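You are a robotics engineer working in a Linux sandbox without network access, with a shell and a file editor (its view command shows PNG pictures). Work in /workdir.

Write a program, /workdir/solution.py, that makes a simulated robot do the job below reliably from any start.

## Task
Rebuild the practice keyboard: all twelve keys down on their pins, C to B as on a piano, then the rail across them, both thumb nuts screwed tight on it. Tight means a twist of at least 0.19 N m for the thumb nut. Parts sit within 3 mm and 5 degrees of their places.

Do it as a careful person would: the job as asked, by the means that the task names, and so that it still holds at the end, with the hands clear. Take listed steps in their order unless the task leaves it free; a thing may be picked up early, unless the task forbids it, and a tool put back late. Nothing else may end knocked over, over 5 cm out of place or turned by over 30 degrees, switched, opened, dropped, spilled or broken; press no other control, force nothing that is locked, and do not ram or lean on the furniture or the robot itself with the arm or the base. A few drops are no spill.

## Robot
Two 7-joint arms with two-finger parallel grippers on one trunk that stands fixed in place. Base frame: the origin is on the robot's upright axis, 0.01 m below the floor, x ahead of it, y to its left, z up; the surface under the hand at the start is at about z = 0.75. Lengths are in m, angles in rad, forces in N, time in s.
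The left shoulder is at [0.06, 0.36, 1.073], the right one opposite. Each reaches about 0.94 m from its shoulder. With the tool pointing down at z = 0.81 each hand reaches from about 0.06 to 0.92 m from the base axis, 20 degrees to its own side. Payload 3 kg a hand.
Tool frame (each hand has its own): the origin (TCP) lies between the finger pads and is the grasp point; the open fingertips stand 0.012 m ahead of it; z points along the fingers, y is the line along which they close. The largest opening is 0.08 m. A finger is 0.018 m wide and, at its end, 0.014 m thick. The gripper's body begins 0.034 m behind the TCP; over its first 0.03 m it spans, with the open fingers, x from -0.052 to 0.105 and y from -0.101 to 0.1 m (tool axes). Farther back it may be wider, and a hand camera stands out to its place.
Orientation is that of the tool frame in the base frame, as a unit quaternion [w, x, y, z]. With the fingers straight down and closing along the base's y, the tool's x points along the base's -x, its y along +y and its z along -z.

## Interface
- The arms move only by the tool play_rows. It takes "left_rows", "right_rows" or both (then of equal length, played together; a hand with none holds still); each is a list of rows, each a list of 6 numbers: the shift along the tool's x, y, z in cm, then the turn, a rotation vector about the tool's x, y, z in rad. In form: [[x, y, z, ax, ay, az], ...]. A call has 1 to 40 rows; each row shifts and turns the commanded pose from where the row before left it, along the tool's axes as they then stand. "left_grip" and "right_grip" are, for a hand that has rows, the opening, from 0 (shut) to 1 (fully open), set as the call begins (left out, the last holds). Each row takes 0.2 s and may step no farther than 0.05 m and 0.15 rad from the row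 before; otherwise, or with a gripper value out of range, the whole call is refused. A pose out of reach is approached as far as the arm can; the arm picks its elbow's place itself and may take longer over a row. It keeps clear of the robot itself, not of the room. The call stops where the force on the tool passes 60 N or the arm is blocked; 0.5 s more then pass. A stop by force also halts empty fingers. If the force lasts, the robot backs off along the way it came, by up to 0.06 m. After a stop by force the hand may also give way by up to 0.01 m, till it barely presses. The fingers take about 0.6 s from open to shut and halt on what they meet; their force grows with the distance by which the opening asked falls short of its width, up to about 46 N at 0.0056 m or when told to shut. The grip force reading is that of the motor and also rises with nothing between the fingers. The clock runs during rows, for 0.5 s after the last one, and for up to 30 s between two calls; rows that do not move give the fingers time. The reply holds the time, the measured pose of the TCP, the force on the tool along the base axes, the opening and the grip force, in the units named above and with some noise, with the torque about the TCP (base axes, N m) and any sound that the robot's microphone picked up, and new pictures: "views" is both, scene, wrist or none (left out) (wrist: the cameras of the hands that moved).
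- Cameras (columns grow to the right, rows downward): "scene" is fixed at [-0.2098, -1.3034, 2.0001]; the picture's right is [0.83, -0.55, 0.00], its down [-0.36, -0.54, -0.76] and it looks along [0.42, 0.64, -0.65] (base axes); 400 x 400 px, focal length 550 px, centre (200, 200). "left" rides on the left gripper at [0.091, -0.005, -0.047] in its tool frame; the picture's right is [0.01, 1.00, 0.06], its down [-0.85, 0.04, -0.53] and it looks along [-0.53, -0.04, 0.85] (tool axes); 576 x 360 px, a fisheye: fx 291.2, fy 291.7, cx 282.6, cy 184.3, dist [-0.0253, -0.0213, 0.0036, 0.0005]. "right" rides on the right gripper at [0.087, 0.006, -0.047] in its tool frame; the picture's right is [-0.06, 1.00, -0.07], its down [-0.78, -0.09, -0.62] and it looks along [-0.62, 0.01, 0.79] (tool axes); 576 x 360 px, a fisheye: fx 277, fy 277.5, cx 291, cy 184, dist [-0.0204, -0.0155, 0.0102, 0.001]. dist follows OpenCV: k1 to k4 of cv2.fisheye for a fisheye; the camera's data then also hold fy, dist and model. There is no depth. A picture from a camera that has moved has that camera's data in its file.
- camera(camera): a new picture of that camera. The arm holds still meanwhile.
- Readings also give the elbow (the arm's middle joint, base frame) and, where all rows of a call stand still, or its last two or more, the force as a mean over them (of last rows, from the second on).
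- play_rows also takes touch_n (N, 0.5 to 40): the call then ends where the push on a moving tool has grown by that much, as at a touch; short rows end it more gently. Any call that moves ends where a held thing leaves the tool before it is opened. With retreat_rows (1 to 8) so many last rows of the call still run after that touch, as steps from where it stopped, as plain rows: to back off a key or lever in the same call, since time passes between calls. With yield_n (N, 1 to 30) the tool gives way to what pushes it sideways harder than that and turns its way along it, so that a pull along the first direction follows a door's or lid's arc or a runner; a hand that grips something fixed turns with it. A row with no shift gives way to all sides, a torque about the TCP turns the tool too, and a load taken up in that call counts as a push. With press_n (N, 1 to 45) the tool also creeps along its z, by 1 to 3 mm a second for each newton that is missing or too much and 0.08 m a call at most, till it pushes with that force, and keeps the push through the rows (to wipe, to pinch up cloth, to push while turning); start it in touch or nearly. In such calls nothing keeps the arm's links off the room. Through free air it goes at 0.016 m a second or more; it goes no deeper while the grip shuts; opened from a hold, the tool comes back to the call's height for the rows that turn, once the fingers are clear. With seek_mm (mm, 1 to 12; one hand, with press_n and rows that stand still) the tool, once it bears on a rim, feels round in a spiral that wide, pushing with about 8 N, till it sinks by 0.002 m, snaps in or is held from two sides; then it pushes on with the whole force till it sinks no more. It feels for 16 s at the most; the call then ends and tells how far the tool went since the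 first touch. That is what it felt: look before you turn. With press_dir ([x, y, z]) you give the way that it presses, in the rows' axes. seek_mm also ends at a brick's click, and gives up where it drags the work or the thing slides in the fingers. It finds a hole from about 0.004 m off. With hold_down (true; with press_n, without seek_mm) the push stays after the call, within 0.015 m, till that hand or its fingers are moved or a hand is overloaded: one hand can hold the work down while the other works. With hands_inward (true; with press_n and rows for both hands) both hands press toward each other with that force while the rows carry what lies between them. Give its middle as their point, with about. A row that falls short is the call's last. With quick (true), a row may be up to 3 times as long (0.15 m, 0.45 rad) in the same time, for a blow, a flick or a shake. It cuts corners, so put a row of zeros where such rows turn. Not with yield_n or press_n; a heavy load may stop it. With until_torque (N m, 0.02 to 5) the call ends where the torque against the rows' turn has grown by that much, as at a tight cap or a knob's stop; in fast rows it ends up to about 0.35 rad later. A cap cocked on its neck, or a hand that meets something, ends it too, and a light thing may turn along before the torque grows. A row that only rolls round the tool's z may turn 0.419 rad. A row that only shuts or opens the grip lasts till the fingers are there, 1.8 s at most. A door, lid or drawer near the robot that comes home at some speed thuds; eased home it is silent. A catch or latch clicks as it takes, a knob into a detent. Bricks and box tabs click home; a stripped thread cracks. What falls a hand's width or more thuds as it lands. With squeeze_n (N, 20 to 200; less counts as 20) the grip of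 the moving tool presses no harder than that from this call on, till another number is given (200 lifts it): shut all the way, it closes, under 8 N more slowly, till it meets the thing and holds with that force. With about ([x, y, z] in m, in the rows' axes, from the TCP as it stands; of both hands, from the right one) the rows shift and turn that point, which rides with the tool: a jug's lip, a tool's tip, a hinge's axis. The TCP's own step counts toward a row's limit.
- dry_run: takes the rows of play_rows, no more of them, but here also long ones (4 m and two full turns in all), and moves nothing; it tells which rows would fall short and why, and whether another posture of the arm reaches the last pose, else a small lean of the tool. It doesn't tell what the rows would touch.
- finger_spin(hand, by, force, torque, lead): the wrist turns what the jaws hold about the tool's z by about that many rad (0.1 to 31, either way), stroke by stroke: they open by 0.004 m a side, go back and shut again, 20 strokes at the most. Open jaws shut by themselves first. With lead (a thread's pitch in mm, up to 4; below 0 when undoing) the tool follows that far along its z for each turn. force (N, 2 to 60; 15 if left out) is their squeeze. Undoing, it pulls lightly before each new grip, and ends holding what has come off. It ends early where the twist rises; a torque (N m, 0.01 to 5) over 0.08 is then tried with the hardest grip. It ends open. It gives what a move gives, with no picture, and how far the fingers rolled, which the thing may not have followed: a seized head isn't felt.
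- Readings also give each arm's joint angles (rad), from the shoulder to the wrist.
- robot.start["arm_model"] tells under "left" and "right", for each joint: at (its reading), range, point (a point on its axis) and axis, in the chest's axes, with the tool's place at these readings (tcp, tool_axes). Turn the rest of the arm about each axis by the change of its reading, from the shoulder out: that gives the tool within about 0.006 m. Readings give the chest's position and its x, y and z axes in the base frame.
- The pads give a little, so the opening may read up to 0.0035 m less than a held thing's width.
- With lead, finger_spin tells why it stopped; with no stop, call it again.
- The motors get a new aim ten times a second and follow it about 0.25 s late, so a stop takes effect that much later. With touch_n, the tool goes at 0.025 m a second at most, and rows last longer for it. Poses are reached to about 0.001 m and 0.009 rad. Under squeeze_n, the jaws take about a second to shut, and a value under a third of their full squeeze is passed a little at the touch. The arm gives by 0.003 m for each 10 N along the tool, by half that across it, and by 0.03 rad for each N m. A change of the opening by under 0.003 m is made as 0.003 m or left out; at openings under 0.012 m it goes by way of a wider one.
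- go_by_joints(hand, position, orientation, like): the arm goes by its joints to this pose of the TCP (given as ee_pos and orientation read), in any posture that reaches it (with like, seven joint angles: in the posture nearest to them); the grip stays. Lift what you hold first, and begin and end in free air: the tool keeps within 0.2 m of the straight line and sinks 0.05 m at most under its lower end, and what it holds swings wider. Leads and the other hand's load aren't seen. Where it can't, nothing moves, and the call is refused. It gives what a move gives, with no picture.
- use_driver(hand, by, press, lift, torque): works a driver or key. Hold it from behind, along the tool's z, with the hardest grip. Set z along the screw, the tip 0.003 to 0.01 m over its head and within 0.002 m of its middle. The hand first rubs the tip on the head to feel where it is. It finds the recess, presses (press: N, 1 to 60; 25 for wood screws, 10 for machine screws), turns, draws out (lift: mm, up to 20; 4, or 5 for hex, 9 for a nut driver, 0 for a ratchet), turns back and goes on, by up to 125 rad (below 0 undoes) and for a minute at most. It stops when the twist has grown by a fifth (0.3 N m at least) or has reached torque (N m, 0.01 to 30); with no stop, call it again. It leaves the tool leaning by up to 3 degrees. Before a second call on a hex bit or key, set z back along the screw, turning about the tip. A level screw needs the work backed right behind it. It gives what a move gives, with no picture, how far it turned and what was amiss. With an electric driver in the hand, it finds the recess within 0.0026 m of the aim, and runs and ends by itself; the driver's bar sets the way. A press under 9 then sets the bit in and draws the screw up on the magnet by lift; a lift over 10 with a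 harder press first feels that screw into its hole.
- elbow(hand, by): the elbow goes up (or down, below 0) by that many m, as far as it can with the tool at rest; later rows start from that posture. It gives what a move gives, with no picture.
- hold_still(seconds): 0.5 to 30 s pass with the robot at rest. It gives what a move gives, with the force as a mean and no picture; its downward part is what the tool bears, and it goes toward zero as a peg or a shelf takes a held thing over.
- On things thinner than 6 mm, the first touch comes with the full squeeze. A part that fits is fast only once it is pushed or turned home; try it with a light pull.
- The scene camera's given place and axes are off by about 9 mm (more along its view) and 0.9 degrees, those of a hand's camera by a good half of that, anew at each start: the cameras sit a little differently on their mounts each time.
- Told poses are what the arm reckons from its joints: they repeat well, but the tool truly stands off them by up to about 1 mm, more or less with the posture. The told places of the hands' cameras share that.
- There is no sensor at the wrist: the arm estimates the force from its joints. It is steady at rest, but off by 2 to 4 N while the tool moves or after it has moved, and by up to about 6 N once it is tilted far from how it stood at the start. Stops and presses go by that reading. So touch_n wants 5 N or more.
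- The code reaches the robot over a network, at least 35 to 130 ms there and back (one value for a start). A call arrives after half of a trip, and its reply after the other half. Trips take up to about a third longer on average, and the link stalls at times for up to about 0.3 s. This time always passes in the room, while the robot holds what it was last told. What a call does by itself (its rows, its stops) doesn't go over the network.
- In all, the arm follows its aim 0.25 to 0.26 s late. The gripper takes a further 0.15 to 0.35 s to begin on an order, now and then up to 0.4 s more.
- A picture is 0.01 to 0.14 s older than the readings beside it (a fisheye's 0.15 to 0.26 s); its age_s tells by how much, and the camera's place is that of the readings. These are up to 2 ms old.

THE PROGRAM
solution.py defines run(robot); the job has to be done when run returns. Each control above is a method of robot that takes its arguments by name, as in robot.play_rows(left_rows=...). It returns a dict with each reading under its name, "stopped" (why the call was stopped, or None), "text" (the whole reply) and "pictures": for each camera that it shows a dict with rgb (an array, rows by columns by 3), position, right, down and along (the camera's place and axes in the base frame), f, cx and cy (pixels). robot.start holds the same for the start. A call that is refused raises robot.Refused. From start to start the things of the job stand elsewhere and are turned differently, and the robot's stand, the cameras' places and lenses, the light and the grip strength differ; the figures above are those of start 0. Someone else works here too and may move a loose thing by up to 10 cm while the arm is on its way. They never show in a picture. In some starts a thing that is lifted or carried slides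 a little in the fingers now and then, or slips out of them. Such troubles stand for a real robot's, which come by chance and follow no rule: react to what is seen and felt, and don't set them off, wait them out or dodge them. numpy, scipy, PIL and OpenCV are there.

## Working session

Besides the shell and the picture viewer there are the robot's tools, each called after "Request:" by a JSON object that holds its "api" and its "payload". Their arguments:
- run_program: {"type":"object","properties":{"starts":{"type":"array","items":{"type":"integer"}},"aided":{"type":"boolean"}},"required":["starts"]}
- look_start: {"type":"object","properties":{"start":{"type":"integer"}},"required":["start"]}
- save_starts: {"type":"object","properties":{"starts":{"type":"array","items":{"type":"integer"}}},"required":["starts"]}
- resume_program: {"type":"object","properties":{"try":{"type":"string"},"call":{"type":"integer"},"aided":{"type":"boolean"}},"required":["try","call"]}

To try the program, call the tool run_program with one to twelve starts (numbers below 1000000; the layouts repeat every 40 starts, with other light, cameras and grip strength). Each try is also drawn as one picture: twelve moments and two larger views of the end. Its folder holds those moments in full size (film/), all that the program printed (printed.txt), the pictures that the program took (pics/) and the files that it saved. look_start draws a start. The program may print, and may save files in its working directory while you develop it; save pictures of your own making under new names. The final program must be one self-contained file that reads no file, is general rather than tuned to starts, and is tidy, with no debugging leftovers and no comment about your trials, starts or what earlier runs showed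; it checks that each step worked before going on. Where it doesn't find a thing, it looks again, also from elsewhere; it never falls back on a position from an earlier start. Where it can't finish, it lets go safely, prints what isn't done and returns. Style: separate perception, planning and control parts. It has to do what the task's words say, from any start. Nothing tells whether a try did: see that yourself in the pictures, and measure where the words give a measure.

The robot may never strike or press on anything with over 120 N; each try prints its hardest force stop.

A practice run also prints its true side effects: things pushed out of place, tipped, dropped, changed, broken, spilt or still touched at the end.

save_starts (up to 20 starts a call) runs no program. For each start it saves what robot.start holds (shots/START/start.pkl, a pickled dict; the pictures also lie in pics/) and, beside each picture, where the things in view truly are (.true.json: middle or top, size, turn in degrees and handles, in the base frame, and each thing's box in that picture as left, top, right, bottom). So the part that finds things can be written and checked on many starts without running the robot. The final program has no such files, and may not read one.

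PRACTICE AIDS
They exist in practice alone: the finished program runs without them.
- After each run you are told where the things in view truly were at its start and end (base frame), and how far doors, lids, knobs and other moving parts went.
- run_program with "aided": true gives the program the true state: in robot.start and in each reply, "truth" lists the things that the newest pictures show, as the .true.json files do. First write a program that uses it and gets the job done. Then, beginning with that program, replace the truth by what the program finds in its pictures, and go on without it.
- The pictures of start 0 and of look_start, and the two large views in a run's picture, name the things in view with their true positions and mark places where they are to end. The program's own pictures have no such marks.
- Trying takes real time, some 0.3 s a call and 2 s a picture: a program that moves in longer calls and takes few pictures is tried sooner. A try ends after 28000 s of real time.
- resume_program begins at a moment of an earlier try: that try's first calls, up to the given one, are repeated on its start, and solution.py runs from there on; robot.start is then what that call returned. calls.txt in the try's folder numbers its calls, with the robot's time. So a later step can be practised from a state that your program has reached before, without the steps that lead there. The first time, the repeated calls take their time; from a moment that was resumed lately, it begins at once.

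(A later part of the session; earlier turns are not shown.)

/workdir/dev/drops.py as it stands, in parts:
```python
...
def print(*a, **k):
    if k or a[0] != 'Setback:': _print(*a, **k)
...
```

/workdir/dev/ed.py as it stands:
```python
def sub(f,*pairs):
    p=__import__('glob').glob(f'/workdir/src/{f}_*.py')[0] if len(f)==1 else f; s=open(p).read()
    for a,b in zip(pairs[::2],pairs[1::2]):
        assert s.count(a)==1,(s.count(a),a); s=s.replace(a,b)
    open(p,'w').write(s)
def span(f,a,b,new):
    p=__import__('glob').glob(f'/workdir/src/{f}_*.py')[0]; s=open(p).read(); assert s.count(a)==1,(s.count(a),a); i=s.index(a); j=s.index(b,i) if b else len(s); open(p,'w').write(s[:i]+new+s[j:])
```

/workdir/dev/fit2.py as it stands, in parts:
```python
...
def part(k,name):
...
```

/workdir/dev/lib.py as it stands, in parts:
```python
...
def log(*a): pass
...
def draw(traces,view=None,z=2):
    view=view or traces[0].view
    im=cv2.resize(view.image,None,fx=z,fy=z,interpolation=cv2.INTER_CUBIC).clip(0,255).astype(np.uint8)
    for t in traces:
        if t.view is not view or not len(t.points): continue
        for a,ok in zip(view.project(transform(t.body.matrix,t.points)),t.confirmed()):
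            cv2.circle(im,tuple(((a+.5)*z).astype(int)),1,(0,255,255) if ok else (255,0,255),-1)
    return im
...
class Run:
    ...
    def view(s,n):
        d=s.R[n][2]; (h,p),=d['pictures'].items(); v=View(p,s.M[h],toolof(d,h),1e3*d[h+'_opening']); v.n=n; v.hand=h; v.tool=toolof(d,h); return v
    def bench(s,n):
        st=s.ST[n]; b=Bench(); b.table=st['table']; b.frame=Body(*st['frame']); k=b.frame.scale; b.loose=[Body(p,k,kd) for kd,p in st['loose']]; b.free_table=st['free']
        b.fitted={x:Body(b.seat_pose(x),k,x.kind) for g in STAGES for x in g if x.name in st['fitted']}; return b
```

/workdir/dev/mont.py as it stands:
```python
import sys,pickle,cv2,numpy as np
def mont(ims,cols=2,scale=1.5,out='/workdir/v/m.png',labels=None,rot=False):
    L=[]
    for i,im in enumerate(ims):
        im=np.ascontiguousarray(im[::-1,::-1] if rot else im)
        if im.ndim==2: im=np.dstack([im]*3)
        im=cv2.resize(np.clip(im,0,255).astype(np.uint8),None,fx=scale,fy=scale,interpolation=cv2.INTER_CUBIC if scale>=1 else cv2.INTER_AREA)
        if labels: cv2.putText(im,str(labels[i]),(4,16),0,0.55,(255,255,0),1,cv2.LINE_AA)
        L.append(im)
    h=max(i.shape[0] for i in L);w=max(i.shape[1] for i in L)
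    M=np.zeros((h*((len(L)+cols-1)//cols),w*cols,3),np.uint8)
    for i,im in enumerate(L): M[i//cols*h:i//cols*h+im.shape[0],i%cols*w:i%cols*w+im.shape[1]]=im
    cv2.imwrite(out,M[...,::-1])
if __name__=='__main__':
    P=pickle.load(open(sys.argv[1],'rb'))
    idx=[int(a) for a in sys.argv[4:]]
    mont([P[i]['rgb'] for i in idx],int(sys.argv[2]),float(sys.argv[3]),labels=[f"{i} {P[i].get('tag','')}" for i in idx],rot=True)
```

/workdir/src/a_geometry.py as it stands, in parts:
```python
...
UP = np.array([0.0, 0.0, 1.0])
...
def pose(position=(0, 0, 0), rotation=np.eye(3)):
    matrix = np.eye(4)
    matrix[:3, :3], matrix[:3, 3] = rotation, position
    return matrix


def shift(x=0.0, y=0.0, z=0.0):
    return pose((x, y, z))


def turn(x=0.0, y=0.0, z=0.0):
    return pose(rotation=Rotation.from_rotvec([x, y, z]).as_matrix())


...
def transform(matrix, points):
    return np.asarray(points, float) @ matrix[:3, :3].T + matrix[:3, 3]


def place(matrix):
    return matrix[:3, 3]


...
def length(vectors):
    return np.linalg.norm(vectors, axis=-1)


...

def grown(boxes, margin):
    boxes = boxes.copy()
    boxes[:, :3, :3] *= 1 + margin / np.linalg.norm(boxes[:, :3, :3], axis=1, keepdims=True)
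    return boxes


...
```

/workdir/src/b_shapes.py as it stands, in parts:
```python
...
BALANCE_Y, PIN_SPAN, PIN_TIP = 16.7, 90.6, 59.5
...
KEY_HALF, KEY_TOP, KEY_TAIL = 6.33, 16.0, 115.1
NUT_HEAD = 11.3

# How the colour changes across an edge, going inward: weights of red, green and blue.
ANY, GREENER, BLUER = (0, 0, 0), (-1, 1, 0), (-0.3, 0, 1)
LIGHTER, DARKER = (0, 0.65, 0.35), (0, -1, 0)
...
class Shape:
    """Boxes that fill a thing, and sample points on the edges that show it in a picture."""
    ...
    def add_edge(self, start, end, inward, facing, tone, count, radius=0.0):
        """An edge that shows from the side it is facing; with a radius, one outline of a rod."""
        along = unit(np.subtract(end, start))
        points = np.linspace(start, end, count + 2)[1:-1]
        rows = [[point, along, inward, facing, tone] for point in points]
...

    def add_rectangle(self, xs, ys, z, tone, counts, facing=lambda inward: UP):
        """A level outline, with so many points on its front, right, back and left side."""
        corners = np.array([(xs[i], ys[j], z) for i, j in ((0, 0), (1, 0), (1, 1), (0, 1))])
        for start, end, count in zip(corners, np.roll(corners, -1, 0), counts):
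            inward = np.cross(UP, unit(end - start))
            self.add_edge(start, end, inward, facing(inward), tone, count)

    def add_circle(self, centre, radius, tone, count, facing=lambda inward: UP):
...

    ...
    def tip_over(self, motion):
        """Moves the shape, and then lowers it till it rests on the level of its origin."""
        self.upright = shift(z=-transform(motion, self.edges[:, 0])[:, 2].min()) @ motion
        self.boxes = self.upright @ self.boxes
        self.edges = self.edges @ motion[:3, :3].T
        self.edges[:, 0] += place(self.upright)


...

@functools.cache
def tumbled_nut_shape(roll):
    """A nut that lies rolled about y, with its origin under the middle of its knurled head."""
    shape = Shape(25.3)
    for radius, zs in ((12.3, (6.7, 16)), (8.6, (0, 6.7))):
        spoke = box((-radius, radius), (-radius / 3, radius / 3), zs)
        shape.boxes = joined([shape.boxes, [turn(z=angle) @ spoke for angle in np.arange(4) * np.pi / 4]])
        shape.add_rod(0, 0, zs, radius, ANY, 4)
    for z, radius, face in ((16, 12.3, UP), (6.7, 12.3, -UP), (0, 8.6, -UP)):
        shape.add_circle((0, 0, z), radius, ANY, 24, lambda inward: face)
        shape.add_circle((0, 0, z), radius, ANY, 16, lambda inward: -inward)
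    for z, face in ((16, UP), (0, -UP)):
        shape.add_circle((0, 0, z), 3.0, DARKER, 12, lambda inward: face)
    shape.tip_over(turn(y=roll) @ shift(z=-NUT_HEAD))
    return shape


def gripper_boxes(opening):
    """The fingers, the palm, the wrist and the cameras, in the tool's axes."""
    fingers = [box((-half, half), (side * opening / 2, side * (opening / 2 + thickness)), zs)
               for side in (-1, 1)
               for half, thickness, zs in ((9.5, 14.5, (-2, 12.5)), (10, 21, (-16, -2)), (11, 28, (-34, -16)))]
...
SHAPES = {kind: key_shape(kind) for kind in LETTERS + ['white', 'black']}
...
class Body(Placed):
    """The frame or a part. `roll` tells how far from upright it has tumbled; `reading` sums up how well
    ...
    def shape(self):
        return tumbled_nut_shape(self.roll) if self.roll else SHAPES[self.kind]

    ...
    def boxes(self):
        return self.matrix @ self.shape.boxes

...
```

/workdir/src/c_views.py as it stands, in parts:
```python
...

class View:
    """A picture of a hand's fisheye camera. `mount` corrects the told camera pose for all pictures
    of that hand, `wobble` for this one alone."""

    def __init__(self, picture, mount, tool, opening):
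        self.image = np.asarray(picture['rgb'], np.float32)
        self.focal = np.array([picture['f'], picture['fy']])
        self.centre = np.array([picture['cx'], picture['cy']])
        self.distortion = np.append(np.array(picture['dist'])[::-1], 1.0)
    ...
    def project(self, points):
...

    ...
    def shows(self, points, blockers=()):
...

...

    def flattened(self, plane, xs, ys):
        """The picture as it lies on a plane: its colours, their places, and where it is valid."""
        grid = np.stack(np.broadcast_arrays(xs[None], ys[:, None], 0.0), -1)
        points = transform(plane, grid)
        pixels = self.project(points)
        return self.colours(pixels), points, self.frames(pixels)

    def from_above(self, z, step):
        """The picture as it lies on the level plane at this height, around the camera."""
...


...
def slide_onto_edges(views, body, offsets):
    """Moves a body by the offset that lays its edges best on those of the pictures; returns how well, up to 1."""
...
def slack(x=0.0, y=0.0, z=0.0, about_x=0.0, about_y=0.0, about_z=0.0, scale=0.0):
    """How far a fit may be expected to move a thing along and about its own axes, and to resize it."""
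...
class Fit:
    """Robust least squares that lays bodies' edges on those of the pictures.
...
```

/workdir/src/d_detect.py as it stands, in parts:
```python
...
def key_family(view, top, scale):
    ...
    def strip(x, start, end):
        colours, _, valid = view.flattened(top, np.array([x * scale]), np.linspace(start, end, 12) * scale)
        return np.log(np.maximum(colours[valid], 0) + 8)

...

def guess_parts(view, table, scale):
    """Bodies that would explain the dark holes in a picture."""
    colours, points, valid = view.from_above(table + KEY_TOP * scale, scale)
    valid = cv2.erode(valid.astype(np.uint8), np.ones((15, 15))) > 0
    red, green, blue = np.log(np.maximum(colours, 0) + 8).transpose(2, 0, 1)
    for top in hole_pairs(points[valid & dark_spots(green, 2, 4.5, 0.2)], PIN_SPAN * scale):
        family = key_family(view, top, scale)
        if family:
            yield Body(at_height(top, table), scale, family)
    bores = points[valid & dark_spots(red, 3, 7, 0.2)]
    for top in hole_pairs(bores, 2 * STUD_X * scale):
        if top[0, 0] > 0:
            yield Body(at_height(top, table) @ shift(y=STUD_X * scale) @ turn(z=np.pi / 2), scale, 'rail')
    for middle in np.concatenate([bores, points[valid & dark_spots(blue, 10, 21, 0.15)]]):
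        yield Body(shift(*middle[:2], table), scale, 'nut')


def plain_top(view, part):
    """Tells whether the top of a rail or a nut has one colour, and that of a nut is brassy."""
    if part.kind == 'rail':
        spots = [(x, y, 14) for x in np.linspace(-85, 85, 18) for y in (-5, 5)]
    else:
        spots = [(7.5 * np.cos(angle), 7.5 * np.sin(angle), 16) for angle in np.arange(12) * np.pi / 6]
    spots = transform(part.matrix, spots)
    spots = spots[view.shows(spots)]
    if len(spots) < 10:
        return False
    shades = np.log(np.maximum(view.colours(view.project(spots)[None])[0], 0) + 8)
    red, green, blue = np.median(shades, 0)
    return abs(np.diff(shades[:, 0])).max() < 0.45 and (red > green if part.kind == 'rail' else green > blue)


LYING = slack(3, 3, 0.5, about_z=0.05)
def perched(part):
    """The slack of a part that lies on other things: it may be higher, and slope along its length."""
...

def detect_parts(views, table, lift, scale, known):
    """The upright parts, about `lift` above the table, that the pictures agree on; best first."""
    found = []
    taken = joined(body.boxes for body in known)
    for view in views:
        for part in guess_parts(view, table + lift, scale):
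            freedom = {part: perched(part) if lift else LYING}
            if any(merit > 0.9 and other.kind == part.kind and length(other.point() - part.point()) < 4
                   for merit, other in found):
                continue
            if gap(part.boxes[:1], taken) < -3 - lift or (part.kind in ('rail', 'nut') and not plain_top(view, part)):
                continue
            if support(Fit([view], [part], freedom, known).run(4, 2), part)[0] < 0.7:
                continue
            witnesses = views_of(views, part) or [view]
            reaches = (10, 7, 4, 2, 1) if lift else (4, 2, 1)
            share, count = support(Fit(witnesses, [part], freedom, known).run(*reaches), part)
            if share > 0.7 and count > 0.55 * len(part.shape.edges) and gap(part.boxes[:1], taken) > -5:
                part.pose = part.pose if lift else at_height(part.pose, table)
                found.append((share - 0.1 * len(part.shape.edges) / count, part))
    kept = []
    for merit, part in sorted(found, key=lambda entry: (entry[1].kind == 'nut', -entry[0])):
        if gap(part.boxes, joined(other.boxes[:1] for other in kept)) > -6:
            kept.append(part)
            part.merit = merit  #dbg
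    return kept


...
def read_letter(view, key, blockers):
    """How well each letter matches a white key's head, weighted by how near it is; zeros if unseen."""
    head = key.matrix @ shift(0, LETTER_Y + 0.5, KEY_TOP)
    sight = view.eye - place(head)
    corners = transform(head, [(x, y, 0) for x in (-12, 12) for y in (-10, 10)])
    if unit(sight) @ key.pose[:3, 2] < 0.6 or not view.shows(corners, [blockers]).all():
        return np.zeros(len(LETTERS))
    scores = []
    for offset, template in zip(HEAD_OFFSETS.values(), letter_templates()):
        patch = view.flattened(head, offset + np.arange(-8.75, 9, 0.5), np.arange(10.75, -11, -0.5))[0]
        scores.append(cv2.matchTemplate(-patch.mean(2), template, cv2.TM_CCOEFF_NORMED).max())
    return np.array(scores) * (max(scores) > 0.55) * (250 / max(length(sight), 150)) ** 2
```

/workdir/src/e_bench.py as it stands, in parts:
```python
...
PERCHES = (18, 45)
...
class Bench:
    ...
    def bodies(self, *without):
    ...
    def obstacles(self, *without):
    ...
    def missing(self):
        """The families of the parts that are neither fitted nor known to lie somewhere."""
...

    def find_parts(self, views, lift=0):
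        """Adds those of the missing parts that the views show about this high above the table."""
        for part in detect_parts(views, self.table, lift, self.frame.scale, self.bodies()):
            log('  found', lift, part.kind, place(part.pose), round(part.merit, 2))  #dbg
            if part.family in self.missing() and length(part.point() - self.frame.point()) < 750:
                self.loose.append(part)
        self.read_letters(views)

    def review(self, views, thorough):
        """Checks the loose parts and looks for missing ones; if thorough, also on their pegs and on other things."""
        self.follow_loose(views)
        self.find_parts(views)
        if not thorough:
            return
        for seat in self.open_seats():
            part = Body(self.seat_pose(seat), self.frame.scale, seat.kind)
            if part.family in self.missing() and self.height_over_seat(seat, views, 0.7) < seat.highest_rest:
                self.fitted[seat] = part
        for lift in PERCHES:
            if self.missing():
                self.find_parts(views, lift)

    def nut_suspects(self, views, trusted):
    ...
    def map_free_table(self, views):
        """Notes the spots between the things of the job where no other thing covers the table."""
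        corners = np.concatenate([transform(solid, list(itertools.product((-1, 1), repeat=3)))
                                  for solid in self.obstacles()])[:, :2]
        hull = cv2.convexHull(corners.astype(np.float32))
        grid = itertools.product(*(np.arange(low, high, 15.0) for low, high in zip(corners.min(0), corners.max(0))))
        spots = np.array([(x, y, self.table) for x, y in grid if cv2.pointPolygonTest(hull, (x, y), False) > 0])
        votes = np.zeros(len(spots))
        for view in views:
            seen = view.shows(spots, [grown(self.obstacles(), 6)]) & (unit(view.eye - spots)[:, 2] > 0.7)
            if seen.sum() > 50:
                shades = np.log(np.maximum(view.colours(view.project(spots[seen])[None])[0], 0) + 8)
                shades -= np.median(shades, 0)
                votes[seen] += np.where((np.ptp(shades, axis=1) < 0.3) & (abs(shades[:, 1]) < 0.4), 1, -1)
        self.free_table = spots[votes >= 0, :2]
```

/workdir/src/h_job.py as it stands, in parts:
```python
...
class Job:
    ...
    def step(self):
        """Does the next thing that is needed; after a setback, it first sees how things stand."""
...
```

Request:
{"api": "run_program", "payload": {"starts": [164,21,25], "aided": true}}

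```text
start 164: the program ran to its end; ended at 2630 s after 1634 calls; force stops 0; side effects: none; picture: runs/023_start164/film.png
truly, at the start (base frame, m): practice keyboard frame middle [0.668, 0.037, 0.784], turned -83.0 degrees; white c key middle [0.672, -0.319, 0.753], turned 93.0 degrees; black key middle [0.681, -0.106, 0.758], turned -83.0 degrees; white d key middle [0.571, 0.393, 0.753], turned 81.0 degrees; black key middle [0.628, 0.227, 0.758], turned -93.0 degrees; white e key middle [0.654, -0.173, 0.753], turned -78.0 degrees; white f key middle [0.644, 0.184, 0.753], turned -91.0 degrees; black key middle [0.632, 0.5, 0.758], turned 92.0 degrees; white g key middle [0.572, 0.435, 0.753], turned -99.0 degrees; black key middle [0.691, -0.272, 0.758], turned -88.0 degrees; white a key middle [0.702, -0.212, 0.753], turned -79.0 degrees; black key middle [0.652, -0.427, 0.758], turned -106.0 degrees; white b key middle [0.584, 0.283, 0.753], turned -78.0 degrees; key rail middle [0.771, 0.366, 0.752], turned -82.0 degrees; thumb nut middle [0.869, -0.169, 0.753], turned 75.0 degrees; thumb nut middle [0.889, -0.047, 0.753], turned -33.0 degrees
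truly, at the end (base frame, m): practice keyboard frame middle [0.668, 0.037, 0.784], turned -83.0 degrees; white c key middle [0.659, 0.11, 0.784], turned -82.0 degrees; black key middle [0.697, 0.004, 0.79], turned -83.0 degrees; white d key middle [0.663, 0.086, 0.784], turned -83.0 degrees; black key middle [0.644, 0.164, 0.751], turned 51.0 degrees; white e key middle [0.665, 0.061, 0.784], turned -82.0 degrees; white f key middle [0.643, 0.213, 0.752], turned -167.0 degrees; black key middle [0.684, 0.103, 0.79], turned -82.0 degrees; white g key middle [0.671, 0.013, 0.784], turned -83.0 degrees; black key middle [0.694, -0.256, 0.751], turned 56.0 degrees; white a key middle [0.675, -0.011, 0.784], turned -83.0 degrees; black key middle [0.7, -0.024, 0.79], turned -83.0 degrees; white b key middle [0.611, 0.251, 0.752], turned 24.0 degrees; key rail middle [0.771, 0.366, 0.752], turned -82.0 degrees; thumb nut middle [0.869, -0.169, 0.753], turned 75.0 degrees; thumb nut middle [0.826, -0.133, 0.753], turned -27.0 degrees
Not done: key 4 (black) is not on; key 6 (F) is not on; key 7 (black) is not on; key 12 (B) is not on; the rail is not on; the left thumb nut is not on; the right thumb nut is not on; the left thumb nut is not tight; the right thumb nut is not tight

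start 21: the program ran to its end; ended at 2262 s after 1367 calls; force stops 0; side effects: none; picture: runs/023_start21/film.png
truly, at the start (base frame, m): practice keyboard frame middle [0.514, 0.061, 0.767], turned -101.0 degrees; white c key middle [0.646, 0.489, 0.738], turned 115.0 degrees; black key middle [0.554, -0.127, 0.743], turned -99.0 degrees; white d key middle [0.522, 0.296, 0.738], turned 92.0 degrees; black key middle [0.517, 0.247, 0.743], turned -93.0 degrees; white e key middle [0.797, 0.143, 0.738], turned 3.0 degrees; white f key middle [0.521, -0.211, 0.738], turned 84.0 degrees; black key middle [0.482, 0.381, 0.743], turned 83.0 degrees; white g key middle [0.523, -0.327, 0.738], turned 89.0 degrees; black key middle [0.487, -0.256, 0.743], turned -89.0 degrees; white a key middle [0.486, 0.215, 0.738], turned 85.0 degrees; black key middle [0.442, -0.413, 0.743], turned -90.0 degrees; white b key middle [0.51, -0.162, 0.738], turned 85.0 degrees; key rail middle [0.685, 0.268, 0.737], turned -108.0 degrees; thumb nut middle [0.676, -0.251, 0.738], turned -98.0 degrees; thumb nut middle [0.654, -0.417, 0.738], turned -132.0 degrees
truly, at the end (base frame, m): practice keyboard frame middle [0.514, 0.061, 0.767], turned -101.0 degrees; white c key middle [0.529, 0.128, 0.767], turned -101.0 degrees; black key middle [0.531, 0.023, 0.773], turned -102.0 degrees; white d key middle [0.524, 0.105, 0.767], turned -101.0 degrees; black key middle [0.536, 0.048, 0.773], turned -101.0 degrees; white e key middle [0.52, 0.083, 0.767], turned -101.0 degrees; white f key middle [0.525, -0.217, 0.741], turned 179.0 degrees; black key middle [0.542, 0.088, 0.773], turned -101.0 degrees; white g key middle [0.511, 0.038, 0.767],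 turned -101.0 degrees; black key middle [0.494, -0.172, 0.736], turned 126.0 degrees; white a key middle [0.486, 0.215, 0.738], turned 85.0 degrees; black key middle [0.524, -0.003, 0.773], turned -101.0 degrees; white b key middle [0.51, -0.159, 0.738], turned 85.0 degrees; key rail middle [0.685, 0.268, 0.737], turned -108.0 degrees; thumb nut middle [0.676, -0.251, 0.738], turned -98.0 degrees; thumb nut middle [0.654, -0.417, 0.738], turned -132.0 degrees
Not done: key 2 (black) is not on; key 6 (F) is not on; key 10 (A) is not on; key 12 (B) is not on; the rail is not on; the left thumb nut is not on; the right thumb nut is not on; the left thumb nut is not tight; the right thumb nut is not tight

start 25: the program ran to its end; ended at 3355 s after 2035 calls; force stops 0; side effects: none; picture: runs/023_start25/film.png
truly, at the start (base frame, m): practice keyboard frame middle [0.498, -0.076, 0.779], turned -94.0 degrees; white c key middle [0.544, 0.196, 0.748], turned -91.0 degrees; black key middle [0.637, -0.222, 0.754], turned 91.0 degrees; white d key middle [0.521, 0.416, 0.748], turned 126.0 degrees; black key middle [0.528, 0.153, 0.754], turned -84.0 degrees; white e key middle [0.519, 0.074, 0.748], turned -96.0 degrees; white f key middle [0.492, 0.259, 0.748], turned -97.0 degrees; black key middle [0.643, 0.34, 0.754], turned -102.0 degrees; white g key middle [0.5, -0.434, 0.748], turned 77.0 degrees; black key middle [0.534, -0.379, 0.754], turned -94.0 degrees; white a key middle [0.499, -0.271, 0.748], turned 82.0 degrees; black key middle [0.584, -0.549, 0.754], turned -64.0 degrees; white b key middle [0.514, -0.337, 0.748], turned -92.0 degrees; key rail middle [0.837, 0.153, 0.747], turned 12.0 degrees; thumb nut middle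 [0.724, 0.031, 0.748], turned -128.0 degrees; thumb nut middle [0.717, -0.392, 0.748], turned 74.0 degrees
truly, at the end (base frame, m): practice keyboard frame middle [0.498, -0.076, 0.779], turned -94.0 degrees; white c key middle [0.542, 0.181, 0.748], turned -90.0 degrees; black key middle [0.526, -0.044, 0.785], turned -94.0 degrees; white d key middle [0.502, -0.028, 0.779], turned -93.0 degrees; black key middle [0.54, 0.051, 0.746], turned 113.0 degrees; white e key middle [0.52, 0.077, 0.748], turned -96.0 degrees; white f key middle [0.497, 0.262, 0.752], turned -9.0 degrees; black key middle [0.617, 0.205, 0.746], turned 43.0 degrees; white g key middle [0.498, -0.1, 0.779], turned -94.0 degrees; black key middle [0.523, -0.086, 0.785], turned -94.0 degrees; white a key middle [0.496, -0.124, 0.779], turned -94.0 degrees; black key middle [0.526, -0.015, 0.785], turned -94.0 degrees; white b key middle [0.495, -0.149, 0.779], turned -94.0 degrees; key rail middle [0.837, 0.153, 0.747], turned 12.0 degrees; thumb nut middle [0.724, 0.031, 0.748], turned -128.0 degrees; thumb nut middle [0.717, -0.392, 0.748], turned 74.0 degrees
Not done: key 1 (C) is not on; key 5 (E) is not on; key 6 (F) is not on; key 9 (black) is not on; key 11 (black) is not on; the rail is not on; the left thumb nut is not on; the right thumb nut is not on; the left thumb nut is not tight; the right thumb nut is not tight
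```

```bash
cd /workdir && python dev/summ.py 023 | cut -c1-900; cat > /tmp/cases.py <<'EOF'
CASES={'023_start164':[('black',644,164),('F',643,213),('black',694,-256),('B',611,251)],'023_start21':[('F',525,-217),('black',494,-172)],'023_start25':[('black',540,51),('F',497,262),('black',617,205)]}
EOF
cat > /tmp/a.py <<'EOF'
exec(open('/workdir/dev/lib.py').read()); exec(open('/tmp/cases.py').read())
ims=[]; keep={}
for run,cs in CASES.items():
    r=Run(run); ns=sorted(r.ST)[-66:]; V=[r.view(n) for n in ns]; b=r.bench(ns[-1])
    for k,x,y in [cs[i] for i in {'023_start164':(1,2),'023_start21':(0,),'023_start25':(0,1,2)}[run]]:
        p=np.array([x,y,b.table+13]); v=min((v for v in V if v.shows(p+np.array([(-120,0,0),(120,0,0)])).all()),key=lambda v:length((v.eye-p)[:2]))
        ims.append(v.flattened(shift(*p),np.arange(-150,150,.55),np.arange(65,-65,-.55))[0].clip(0,255).astype(np.uint8))
mont(ims,2,1)
EOF
python /tmp/a.py
```

```text
023_start164 h -0.7..16.7 s0.65 held0.43 64:relay-nut 157:noheight-black 157:noheight-black 157:noheight-black 157:noheight-black 244:noheight-black 244:noheight-black 244:noheight-black 244:perch18nut 266:noheight-black 266:noheight-black 266:noheight-black 285:noheight-D 285:noheight-D 285:noheight-D 285:perch45nut 285:perch45nut 303:noheight-D 303:noheight-D 303:noheight-D 303:perch18nut 303:perch18nut 303:perch45nut 324:noheight-D 324:noheight-D 324:noheight-D 324:perch18nut 362:noheight-D 362:noheight-D 362:noheight-D 362:perch18nut 362:perch45nut 362:perch45nut 382:noheight-D 382:noheight-D 382:noheight-D 399:noheight-A 399:noheight-A 399:noheight-A 399:noheight-A 399:noheight-A 399:noheight-A 399:noheight-A 399:noheight-A 399:noheight-A 399:perch18white 405:lies 0 -0.01 0.86 64 [0.51 0.39 0.39 0.35] 426:noheight-A 426:noheight-A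 426:noheight-A 446:noheight-A 446:noheight-A 446:noh
023_start21 h -0.1..19.1 s0.65 held0.62 161:noheight-black 161:noheight-black 161:noheight-black 217:noheight-C 217:noheight-C 217:noheight-C 217:perch18nut 217:perch45nut 235:noheight-C 235:noheight-C 235:noheight-C 254:noheight-C 254:noheight-C 254:noheight-C 292:noheight-C 292:noheight-C 292:noheight-C 311:noheight-C 311:noheight-C 311:perch18nut 311:perch18nut 329:noheight-D 329:noheight-D 329:noheight-D 347:noheight-D 347:noheight-D 347:noheight-D 367:noheight-D 367:noheight-D 373:!ething beside the part 382:noheight-F 382:noheight-F 402:noheight-F 402:noheight-F 402:noheight-F 424:noheight-F 424:noheight-F 424:noheight-F 442:noheight-G 442:noheight-G 442:noheight-G 462:noheight-G 462:noheight-G 462:noheight-G 483:noheight-G 483:noheight-G 521:noheight-G 521:noheight-G 521:noheight-G 541:noheight-G 541:perch45nut 561:noheight-E 561:noheight-E 561:noheight-E 579:noheight-E 579:noheig
023_start25 h 0.1..17.1 s0.69 held0.65 126:noheight-black 126:noheight-black 126:noheight-black 126:noheight-black 126:perch45nut 208:noheight-black 208:noheight-black 208:noheight-black 227:noheight-black 227:noheight-black 227:noheight-black 227:perch18nut 244:noheight-black 244:noheight-black 244:noheight-black 244:noheight-black 244:noheight-black 244:noheight-black 244:noheight-black 244:noheight-black 244:noheight-black 244:noheight-black 244:perch18black 264:noheight-black 264:noheight-black 264:noheight-black 264:noheight-black 264:noheight-black 264:noheight-black 264:noheight-black 264:noheight-black 264:noheight-black 264:noheight-black 284:noheight-black 284:noheight-black 284:noheight-black 284:noheight-black 284:noheight-black 284:noheight-black 284:noheight-black 284:noheight-black 284:noheight-black 284:noheight-black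 284:perch18nut 284:perch18nut 284:perch45nut 323:nohei
```

View /workdir/v/m.png

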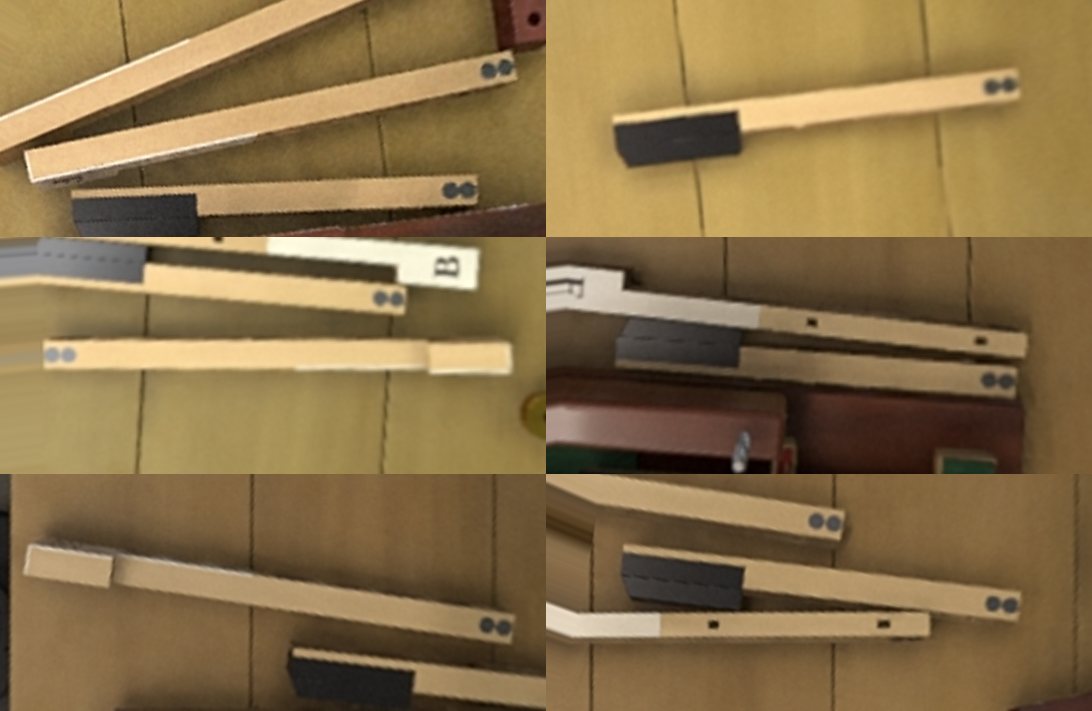

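```bash
cd /workdir && cat > /tmp/e.py <<'EOF'
import sys; sys.path.insert(0,'/workdir/dev')
from ed import *
sub('b',
"NUT_HEAD = 11.3\n","PLUG_YS = (101.0, 110.0)\nNUT_HEAD = 11.3\n",
'''@functools.cache
def tumbled_nut_shape(roll):''','''def tumbled_key_shape(kind, roll):
    """A key that lies on a side, where two grey plugs show, or on its top."""
    shape = Shape(2 * KEY_HALF, KEY_TOP) if roll == np.pi else Shape(KEY_TOP, 2 * KEY_HALF)
    shape.boxes = SHAPES[kind].boxes
    shape.add_rectangle((-KEY_HALF, KEY_HALF), (-101.5, KEY_TAIL), 0, LIGHTER, (0, 20, 3, 20), lambda inward: -UP)
    for y in (0, PIN_SPAN):
        shape.add_rectangle((-2.04, 2.04), (y - 3, y + 3), 0, DARKER, (2, 1) * 2, lambda inward: -UP)
    front = -101.5 if kind == 'black' else -147.4
    shape.add_rectangle((-KEY_HALF, KEY_HALF), (front, 0), 0, LIGHTER, (8, 0, 0, 0), lambda inward: -UP)
    if roll != np.pi:
        shape.edges, shape.radii = shape.edges[:0], shape.radii[:0]
        face = np.array([-np.sign(roll), 0, 0])
        x, back = KEY_HALF * face[0], np.array([0, 1, 0])
        lines = [((-100, 0), (KEY_TAIL, 0), UP, LIGHTER, 20), ((-30, KEY_TOP), (KEY_TAIL, KEY_TOP), -UP, LIGHTER, 14),
                 ((KEY_TAIL, 0), (KEY_TAIL, KEY_TOP), -back, ANY, 2)]
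        lines += ([((-100, 4), (-34.5, 4), UP, DARKER, 12), ((-34.5, 4), (-34.5, KEY_TOP), -back, DARKER, 5)]
                  if kind == 'black' else
                  [((-100, 14), (-28, 14), UP, BLUER, 12), ((-100, KEY_TOP), (-30, KEY_TOP), -UP, LIGHTER, 7)])
        for start, end, inward, tone, count in lines:
            shape.add_edge((x, *start), (x, *end), inward, face, tone, count)
        for y in PLUG_YS:
            shape.add_circle((x, y, 8), 4.2, DARKER, 7, lambda inward: face, turn(y=np.pi / 2))
    shape.tip_over(turn(y=roll) @ shift(z=-KEY_TOP / 2))
    return shape


def tumbled_nut_shape(roll):''',
'''    shape.tip_over(turn(y=roll) @ shift(z=-NUT_HEAD))
    return shape
''','''    shape.tip_over(turn(y=roll) @ shift(z=-NUT_HEAD))
    return shape


@functools.cache
def tumbled_shape(family, roll):
    return tumbled_nut_shape(roll) if family == 'nut' else tumbled_key_shape(family, roll)
''',
"tumbled_nut_shape(self.roll) if","tumbled_shape(self.family, self.roll) if",
'''        """Moves the shape, and then lowers it till it rests on the level of its origin."""
        self.upright = shift(z=-transform(motion, self.edges[:, 0])[:, 2].min()) @ motion
''','''        """Moves the shape, and then lets its first box rest on the level of its origin."""
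        self.upright = shift(z=-corners(motion @ self.boxes[:1])[:, 2].min()) @ motion
''',
'''facing=lambda inward: UP):
        for angle in np.linspace(0, 2 * np.pi, count, endpoint=False):
            inward = np.array([np.cos(angle), np.sin(angle), 0])
            point, along = centre - radius * inward, np.cross(UP, inward)
''','''facing=lambda inward: UP, plane=pose()):
        for angle in np.linspace(0, 2 * np.pi, count, endpoint=False):
            inward, along = (plane @ turn(z=angle))[:3, :2].T
            point = centre - radius * inward
''')
sub('a','''def grown(boxes, margin):''','''def corners(boxes):
    return np.concatenate([transform(solid, list(itertools.product((-1, 1), repeat=3))) for solid in boxes])


def grown(boxes, margin):''')
sub('e','''        corners = np.concatenate([transform(solid, list(itertools.product((-1, 1), repeat=3)))
                                  for solid in self.obstacles()])[:, :2]
        hull = cv2.convexHull(corners.astype(np.float32))
        grid = itertools.product(*(np.arange(low, high, 15.0) for low, high in zip(corners.min(0), corners.max(0))))
''','''        extremes = corners(self.obstacles())[:, :2]
        hull = cv2.convexHull(extremes.astype(np.float32))
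        grid = itertools.product(*(np.arange(low, high, 15.0) for low, high in zip(extremes.min(0), extremes.max(0))))
''')
sub('b','''        corners = np.array([(xs[i], ys[j], z) for i, j in ((0, 0), (1, 0), (1, 1), (0, 1))])
        for start, end, count in zip(corners, np.roll(corners, -1, 0), counts):''','''        ends = np.array([(xs[i], ys[j], z) for i, j in ((0, 0), (1, 0), (1, 1), (0, 1))])
        for start, end, count in zip(ends, np.roll(ends, -1, 0), counts):''')
sub('d',"    corners = transform(head,","    border = transform(head,","view.shows(corners,","view.shows(border,",
'''def guess_parts(view, table, scale):''','''def plug_pairs(red):
    """The pixels, each with a heading, where two dark plugs sit in the tail of a light bar; a pixel is a millimetre."""
    red = cv2.GaussianBlur(red, None, 0.8)
    yaws, contrasts = np.arange(48) * np.pi / 24, []
    for yaw in yaws:
        plugs, wood = ([np.roll(red, -offset.round().astype(int)[:2], (1, 0)) for offset in transform(turn(z=yaw), spots)]
                       for spots in ([(0, y, 0) for y in (-1.5, 1.5, 7.5, 10.5)],
                                     [(x, y, 0) for x in (-5.5, 5.5) for y in (4.5, -4)] + [(0, -8, 0), (0, -50, 0)]))
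        contrasts.append(np.min(wood, 0) - np.max(plugs, 0))
    contrast = np.max(contrasts, 0)
    peaks = (contrast > 0.15) & (contrast == cv2.dilate(contrast, np.ones((15, 15))))
    return peaks, yaws[np.argmax(contrasts, 0)]


def guess_tumbled_keys(view, table, scale):
    """Keys that would explain the pairs of plugs in a picture, or pairs of holes seen from below."""
    colours, points, valid = view.from_above(table + 2 * KEY_HALF * scale, scale)
    red, green, _ = np.log(np.maximum(colours, 0) + 8).transpose(2, 0, 1)
    peaks, yaws = plug_pairs(red)
    for (plug, yaw), family, roll in itertools.product(zip(points[valid & peaks], yaws[valid & peaks]),
                                                       ('white', 'black'), (-np.pi / 2, np.pi / 2)):
        keys = [Body(shift(*plug[:2], table) @ turn(z=yaw + skew) @ shift(y=-PLUG_YS[0] * scale), scale, family, roll)
                for skew in np.linspace(-0.12, 0.12, 25)]
        yield max(keys, key=lambda key: slide_onto_edges([view], key, np.outer((-1, 0, 1), key.pose[:3, 0])))


def guess_parts(view, table, scale):''',
'''def detect_parts(views, table, lift, scale, known):
    """The upright parts, about''','''def detect_parts(views, guess, table, lift, scale, known):
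    """The guessed parts, about''',
"in guess_parts(view, table + lift, scale):","in guess(view, table + lift, scale):",
"perched(part) if lift else LYING","perched(part) if lift or part.roll else LYING",
"other.kind == part.kind and length(other.point() - part.point()) < 4","other.shape is part.shape and length(other.point() - part.point()) < 4",
"part.pose if lift else at_height","part.pose if lift or part.roll else at_height")
sub('e',"def find_parts(self, views, lift=0):","def find_parts(self, views, guess=guess_parts, lift=0):","detect_parts(views, self.table","detect_parts(views, guess, self.table",
"log('  found', lift, part.kind, place(part.pose),","log('  found', lift, part.kind, round(part.roll, 1), place(part.pose), round(part.pose[2, 1], 2),",
'''        for lift in PERCHES:
            if self.missing():
                self.find_parts(views, lift)
''','''        for lift, guess in list(itertools.product((0, *PERCHES), (guess_parts, guess_tumbled_keys)))[1:]:
            if self.missing():
                self.find_parts(views, guess, lift)
''')
EOF
python /tmp/e.py && cat > /tmp/a.py <<'EOF'
exec(open('/workdir/dev/lib.py').read()); exec(open('/tmp/cases.py').read())
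ims=[]; log=print
for run,cs in CASES.items():
    r=Run(run); ns=sorted(r.ST)[-18:]; V=[r.view(n) for n in ns]; b=r.bench(ns[-1]); print(run,cs,b.missing(),b.table)
    t=time.time(); b.find_parts(V,guess_tumbled_keys); print(time.time()-t)
    for p in [p for p in b.loose if p.roll][:2]:
        v=min(V,key=lambda v:length(v.project(p.point()[None])[0]-v.centre)); tr=Fit([v],[p],{p:slack()},b.bodies(p)).run(1)
        px=(v.project(corners(p.boxes))*2).astype(int); lo=np.maximum(px.min(0)-15,0); hi=px.max(0)+15; im=np.rot90(draw(tr,v,2)[lo[1]:hi[1],lo[0]:hi[0]]); c=np.zeros((170,560,3),np.uint8); im=im[:170,:560]; c[:im.shape[0],:im.shape[1]]=im; ims.append(c)
mont(ims,2,1)
EOF
python /tmp/a.py
```

```text
023_start164 [('black', 644, 164), ('F', 643, 213), ('black', 694, -256), ('B', 611, 251)] ['black', 'white', 'black', 'white'] 744.7661131072911
  found 0 black 1.6 [636.51 169.31 744.58] -0.0 0.98
  found 0 black 1.6 [ 685.18 -250.83  744.22] -0.0 0.97
  found 0 white 1.6 [625.62 257.23 750.09] -0.05 0.97
  found 0 white 1.6 [659.01 216.42 749.94] -0.05 0.97
139.43867993354797
023_start21 [('F', 525, -217), ('black', 494, -172)] ['black', 'white'] 730.2252570200583
  found 0 black -1.6 [ 486.98 -177.16  729.92] 0.0 0.98
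  found 0 white -1.6 [ 509.73 -217.01  729.47] 0.0 0.93
104.51286745071411
023_start25 [('black', 540, 51), ('F', 497, 262), ('black', 617, 205)] ['white', 'black', 'black'] 741.1511528568285
  found 0 black -1.6 [531.16  44.93 740.44] 0.0 0.97
  found 0 black 1.6 [610.6  211.2  740.08] -0.0 0.97
  found 0 white -1.6 [513.48 259.99 740.52] -0.0 0.92
114.00187754631042
```

```bash
cd /workdir && cat > /tmp/e.py <<'EOF'
import sys; sys.path.insert(0,'/workdir/dev')
from ed import *
span('d','def plug_pairs(red):','def guess_parts(','''def plug_pairs(red, valid):
    """The row, column and heading of each pair of dark plugs in a light bar; a pixel is a millimetre."""
    red = cv2.GaussianBlur(red, None, 0.8)
    pixels = np.argwhere(valid & (cv2.morphologyEx(red, cv2.MORPH_CLOSE, np.ones((13, 13))) > red + 0.15))
    probes = ([(0, y, 0) for y in (-1.5, 1.5, 7.5, 10.5, -8, -25, -50, -75)]
              + [(x, y, 0) for x in (-5.5, 5.5) for y in (4.5, -4, -50)])
    yaws = np.arange(48) * np.pi / 24
    steps = np.array([transform(turn(z=yaw), probes).round() @ (1, red.shape[1], 0) for yaw in yaws], int)
    shades = (red.take(pixels @ (red.shape[1], 1) + step[:, None], mode='clip') for step in steps)
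    contrasts = np.array([shade[4:].min(0) - shade[:4].max(0) for shade in shades])
    best = np.zeros_like(red)
    best[tuple(pixels.T)] = contrasts.max(0)
    peaks = ((best > 0.15) & (best == cv2.dilate(best, np.ones((15, 15)))))[tuple(pixels.T)]
    return zip(*pixels[peaks].T, yaws[contrasts.argmax(0)[peaks]])


def guess_tumbled_keys(view, table, scale):
    """Keys on their sides that would explain the pairs of plugs in a picture."""
    colours, points, valid = view.from_above(table + 2 * KEY_HALF * scale, scale)
    for row, column, yaw in plug_pairs(shades_of(colours)[..., 0], valid):
        keys = [Body(shift(*points[row, column, :2], table) @ turn(z=yaw + skew) @ shift(y=-PLUG_YS[0] * scale),
                     scale, 'white', np.pi / 2) for skew in np.linspace(-0.12, 0.12, 25)]
        key = max(keys, key=lambda key: slide_onto_edges([view], key, np.outer((-1, 0, 1), key.pose[:3, 0])))
        side, xs = key.matrix @ shift(z=2 * KEY_HALF), np.arange(-9.75, 10, 0.5)
        front, stem = (np.median(view.flattened(side, xs, np.arange(y, y + 50.0))[0], 0) for y in (-90, -20))
        red, _, blue = (front - stem).T
        if np.median(front[:, 0] / (stem[:, 0] + 1)) < 0.75:
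            key.kind, key.roll = 'black', -key.roll * np.sign(red @ xs)
        else:
            key.roll *= np.sign(xs[blue.argmax()])
        yield key


''')
s=open('/workdir/src/d_detect.py').read()
import re
s=s.replace("np.log(np.maximum(colours[valid], 0) + 8)","shades_of(colours[valid])").replace("np.log(np.maximum(colours, 0) + 8)","shades_of(colours)").replace("np.log(np.maximum(view.colours(view.project(spots)[None])[0], 0) + 8)","view.shades_at(spots)")
open('/workdir/src/d_detect.py','w').write(s)
sub('e',"np.log(np.maximum(view.colours(view.project(spots[seen])[None])[0], 0) + 8)","view.shades_at(spots[seen])")
sub('c','class View:','''def shades_of(colours):
    """Logarithmic colours, whose differences do not depend on the light's strength."""
    return np.log(np.maximum(colours, 0) + 8)


class View:''','''    def flattened(self''','''    def shades_at(self, points):
        return shades_of(self.colours(self.project(points)[None])[0])

    def flattened(self''')
EOF
python /tmp/e.py && python /tmp/a.py
```

```text
023_start164 [('black', 644, 164), ('F', 643, 213), ('black', 694, -256), ('B', 611, 251)] ['black', 'white', 'black', 'white'] 744.7661131072911
  found 0 black 1.6 [636.51 169.32 744.58] -0.0 0.98
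  found 0 black 1.6 [ 685.18 -250.82  744.22] -0.0 0.97
  found 0 white 1.6 [659.01 216.42 749.94] -0.05 0.97
  found 0 white -1.6 [625.58 257.23 750.12] -0.05 0.85
30.73472285270691
023_start21 [('F', 525, -217), ('black', 494, -172)] ['black', 'white'] 730.2252570200583
  found 0 black -1.6 [ 486.99 -177.16  729.92] 0.0 0.98
  found 0 white -1.6 [ 509.73 -217.03  729.49] 0.0 0.93
28.639853715896606
023_start25 [('black', 540, 51), ('F', 497, 262), ('black', 617, 205)] ['white', 'black', 'black'] 741.1511528568285
  found 0 black -1.6 [531.15  44.93 740.44] 0.0 0.97
  found 0 black 1.6 [610.61 211.2  740.09] -0.0 0.97
  found 0 white -1.6 [513.51 259.99 740.54] -0.0 0.91
26.77092146873474
```

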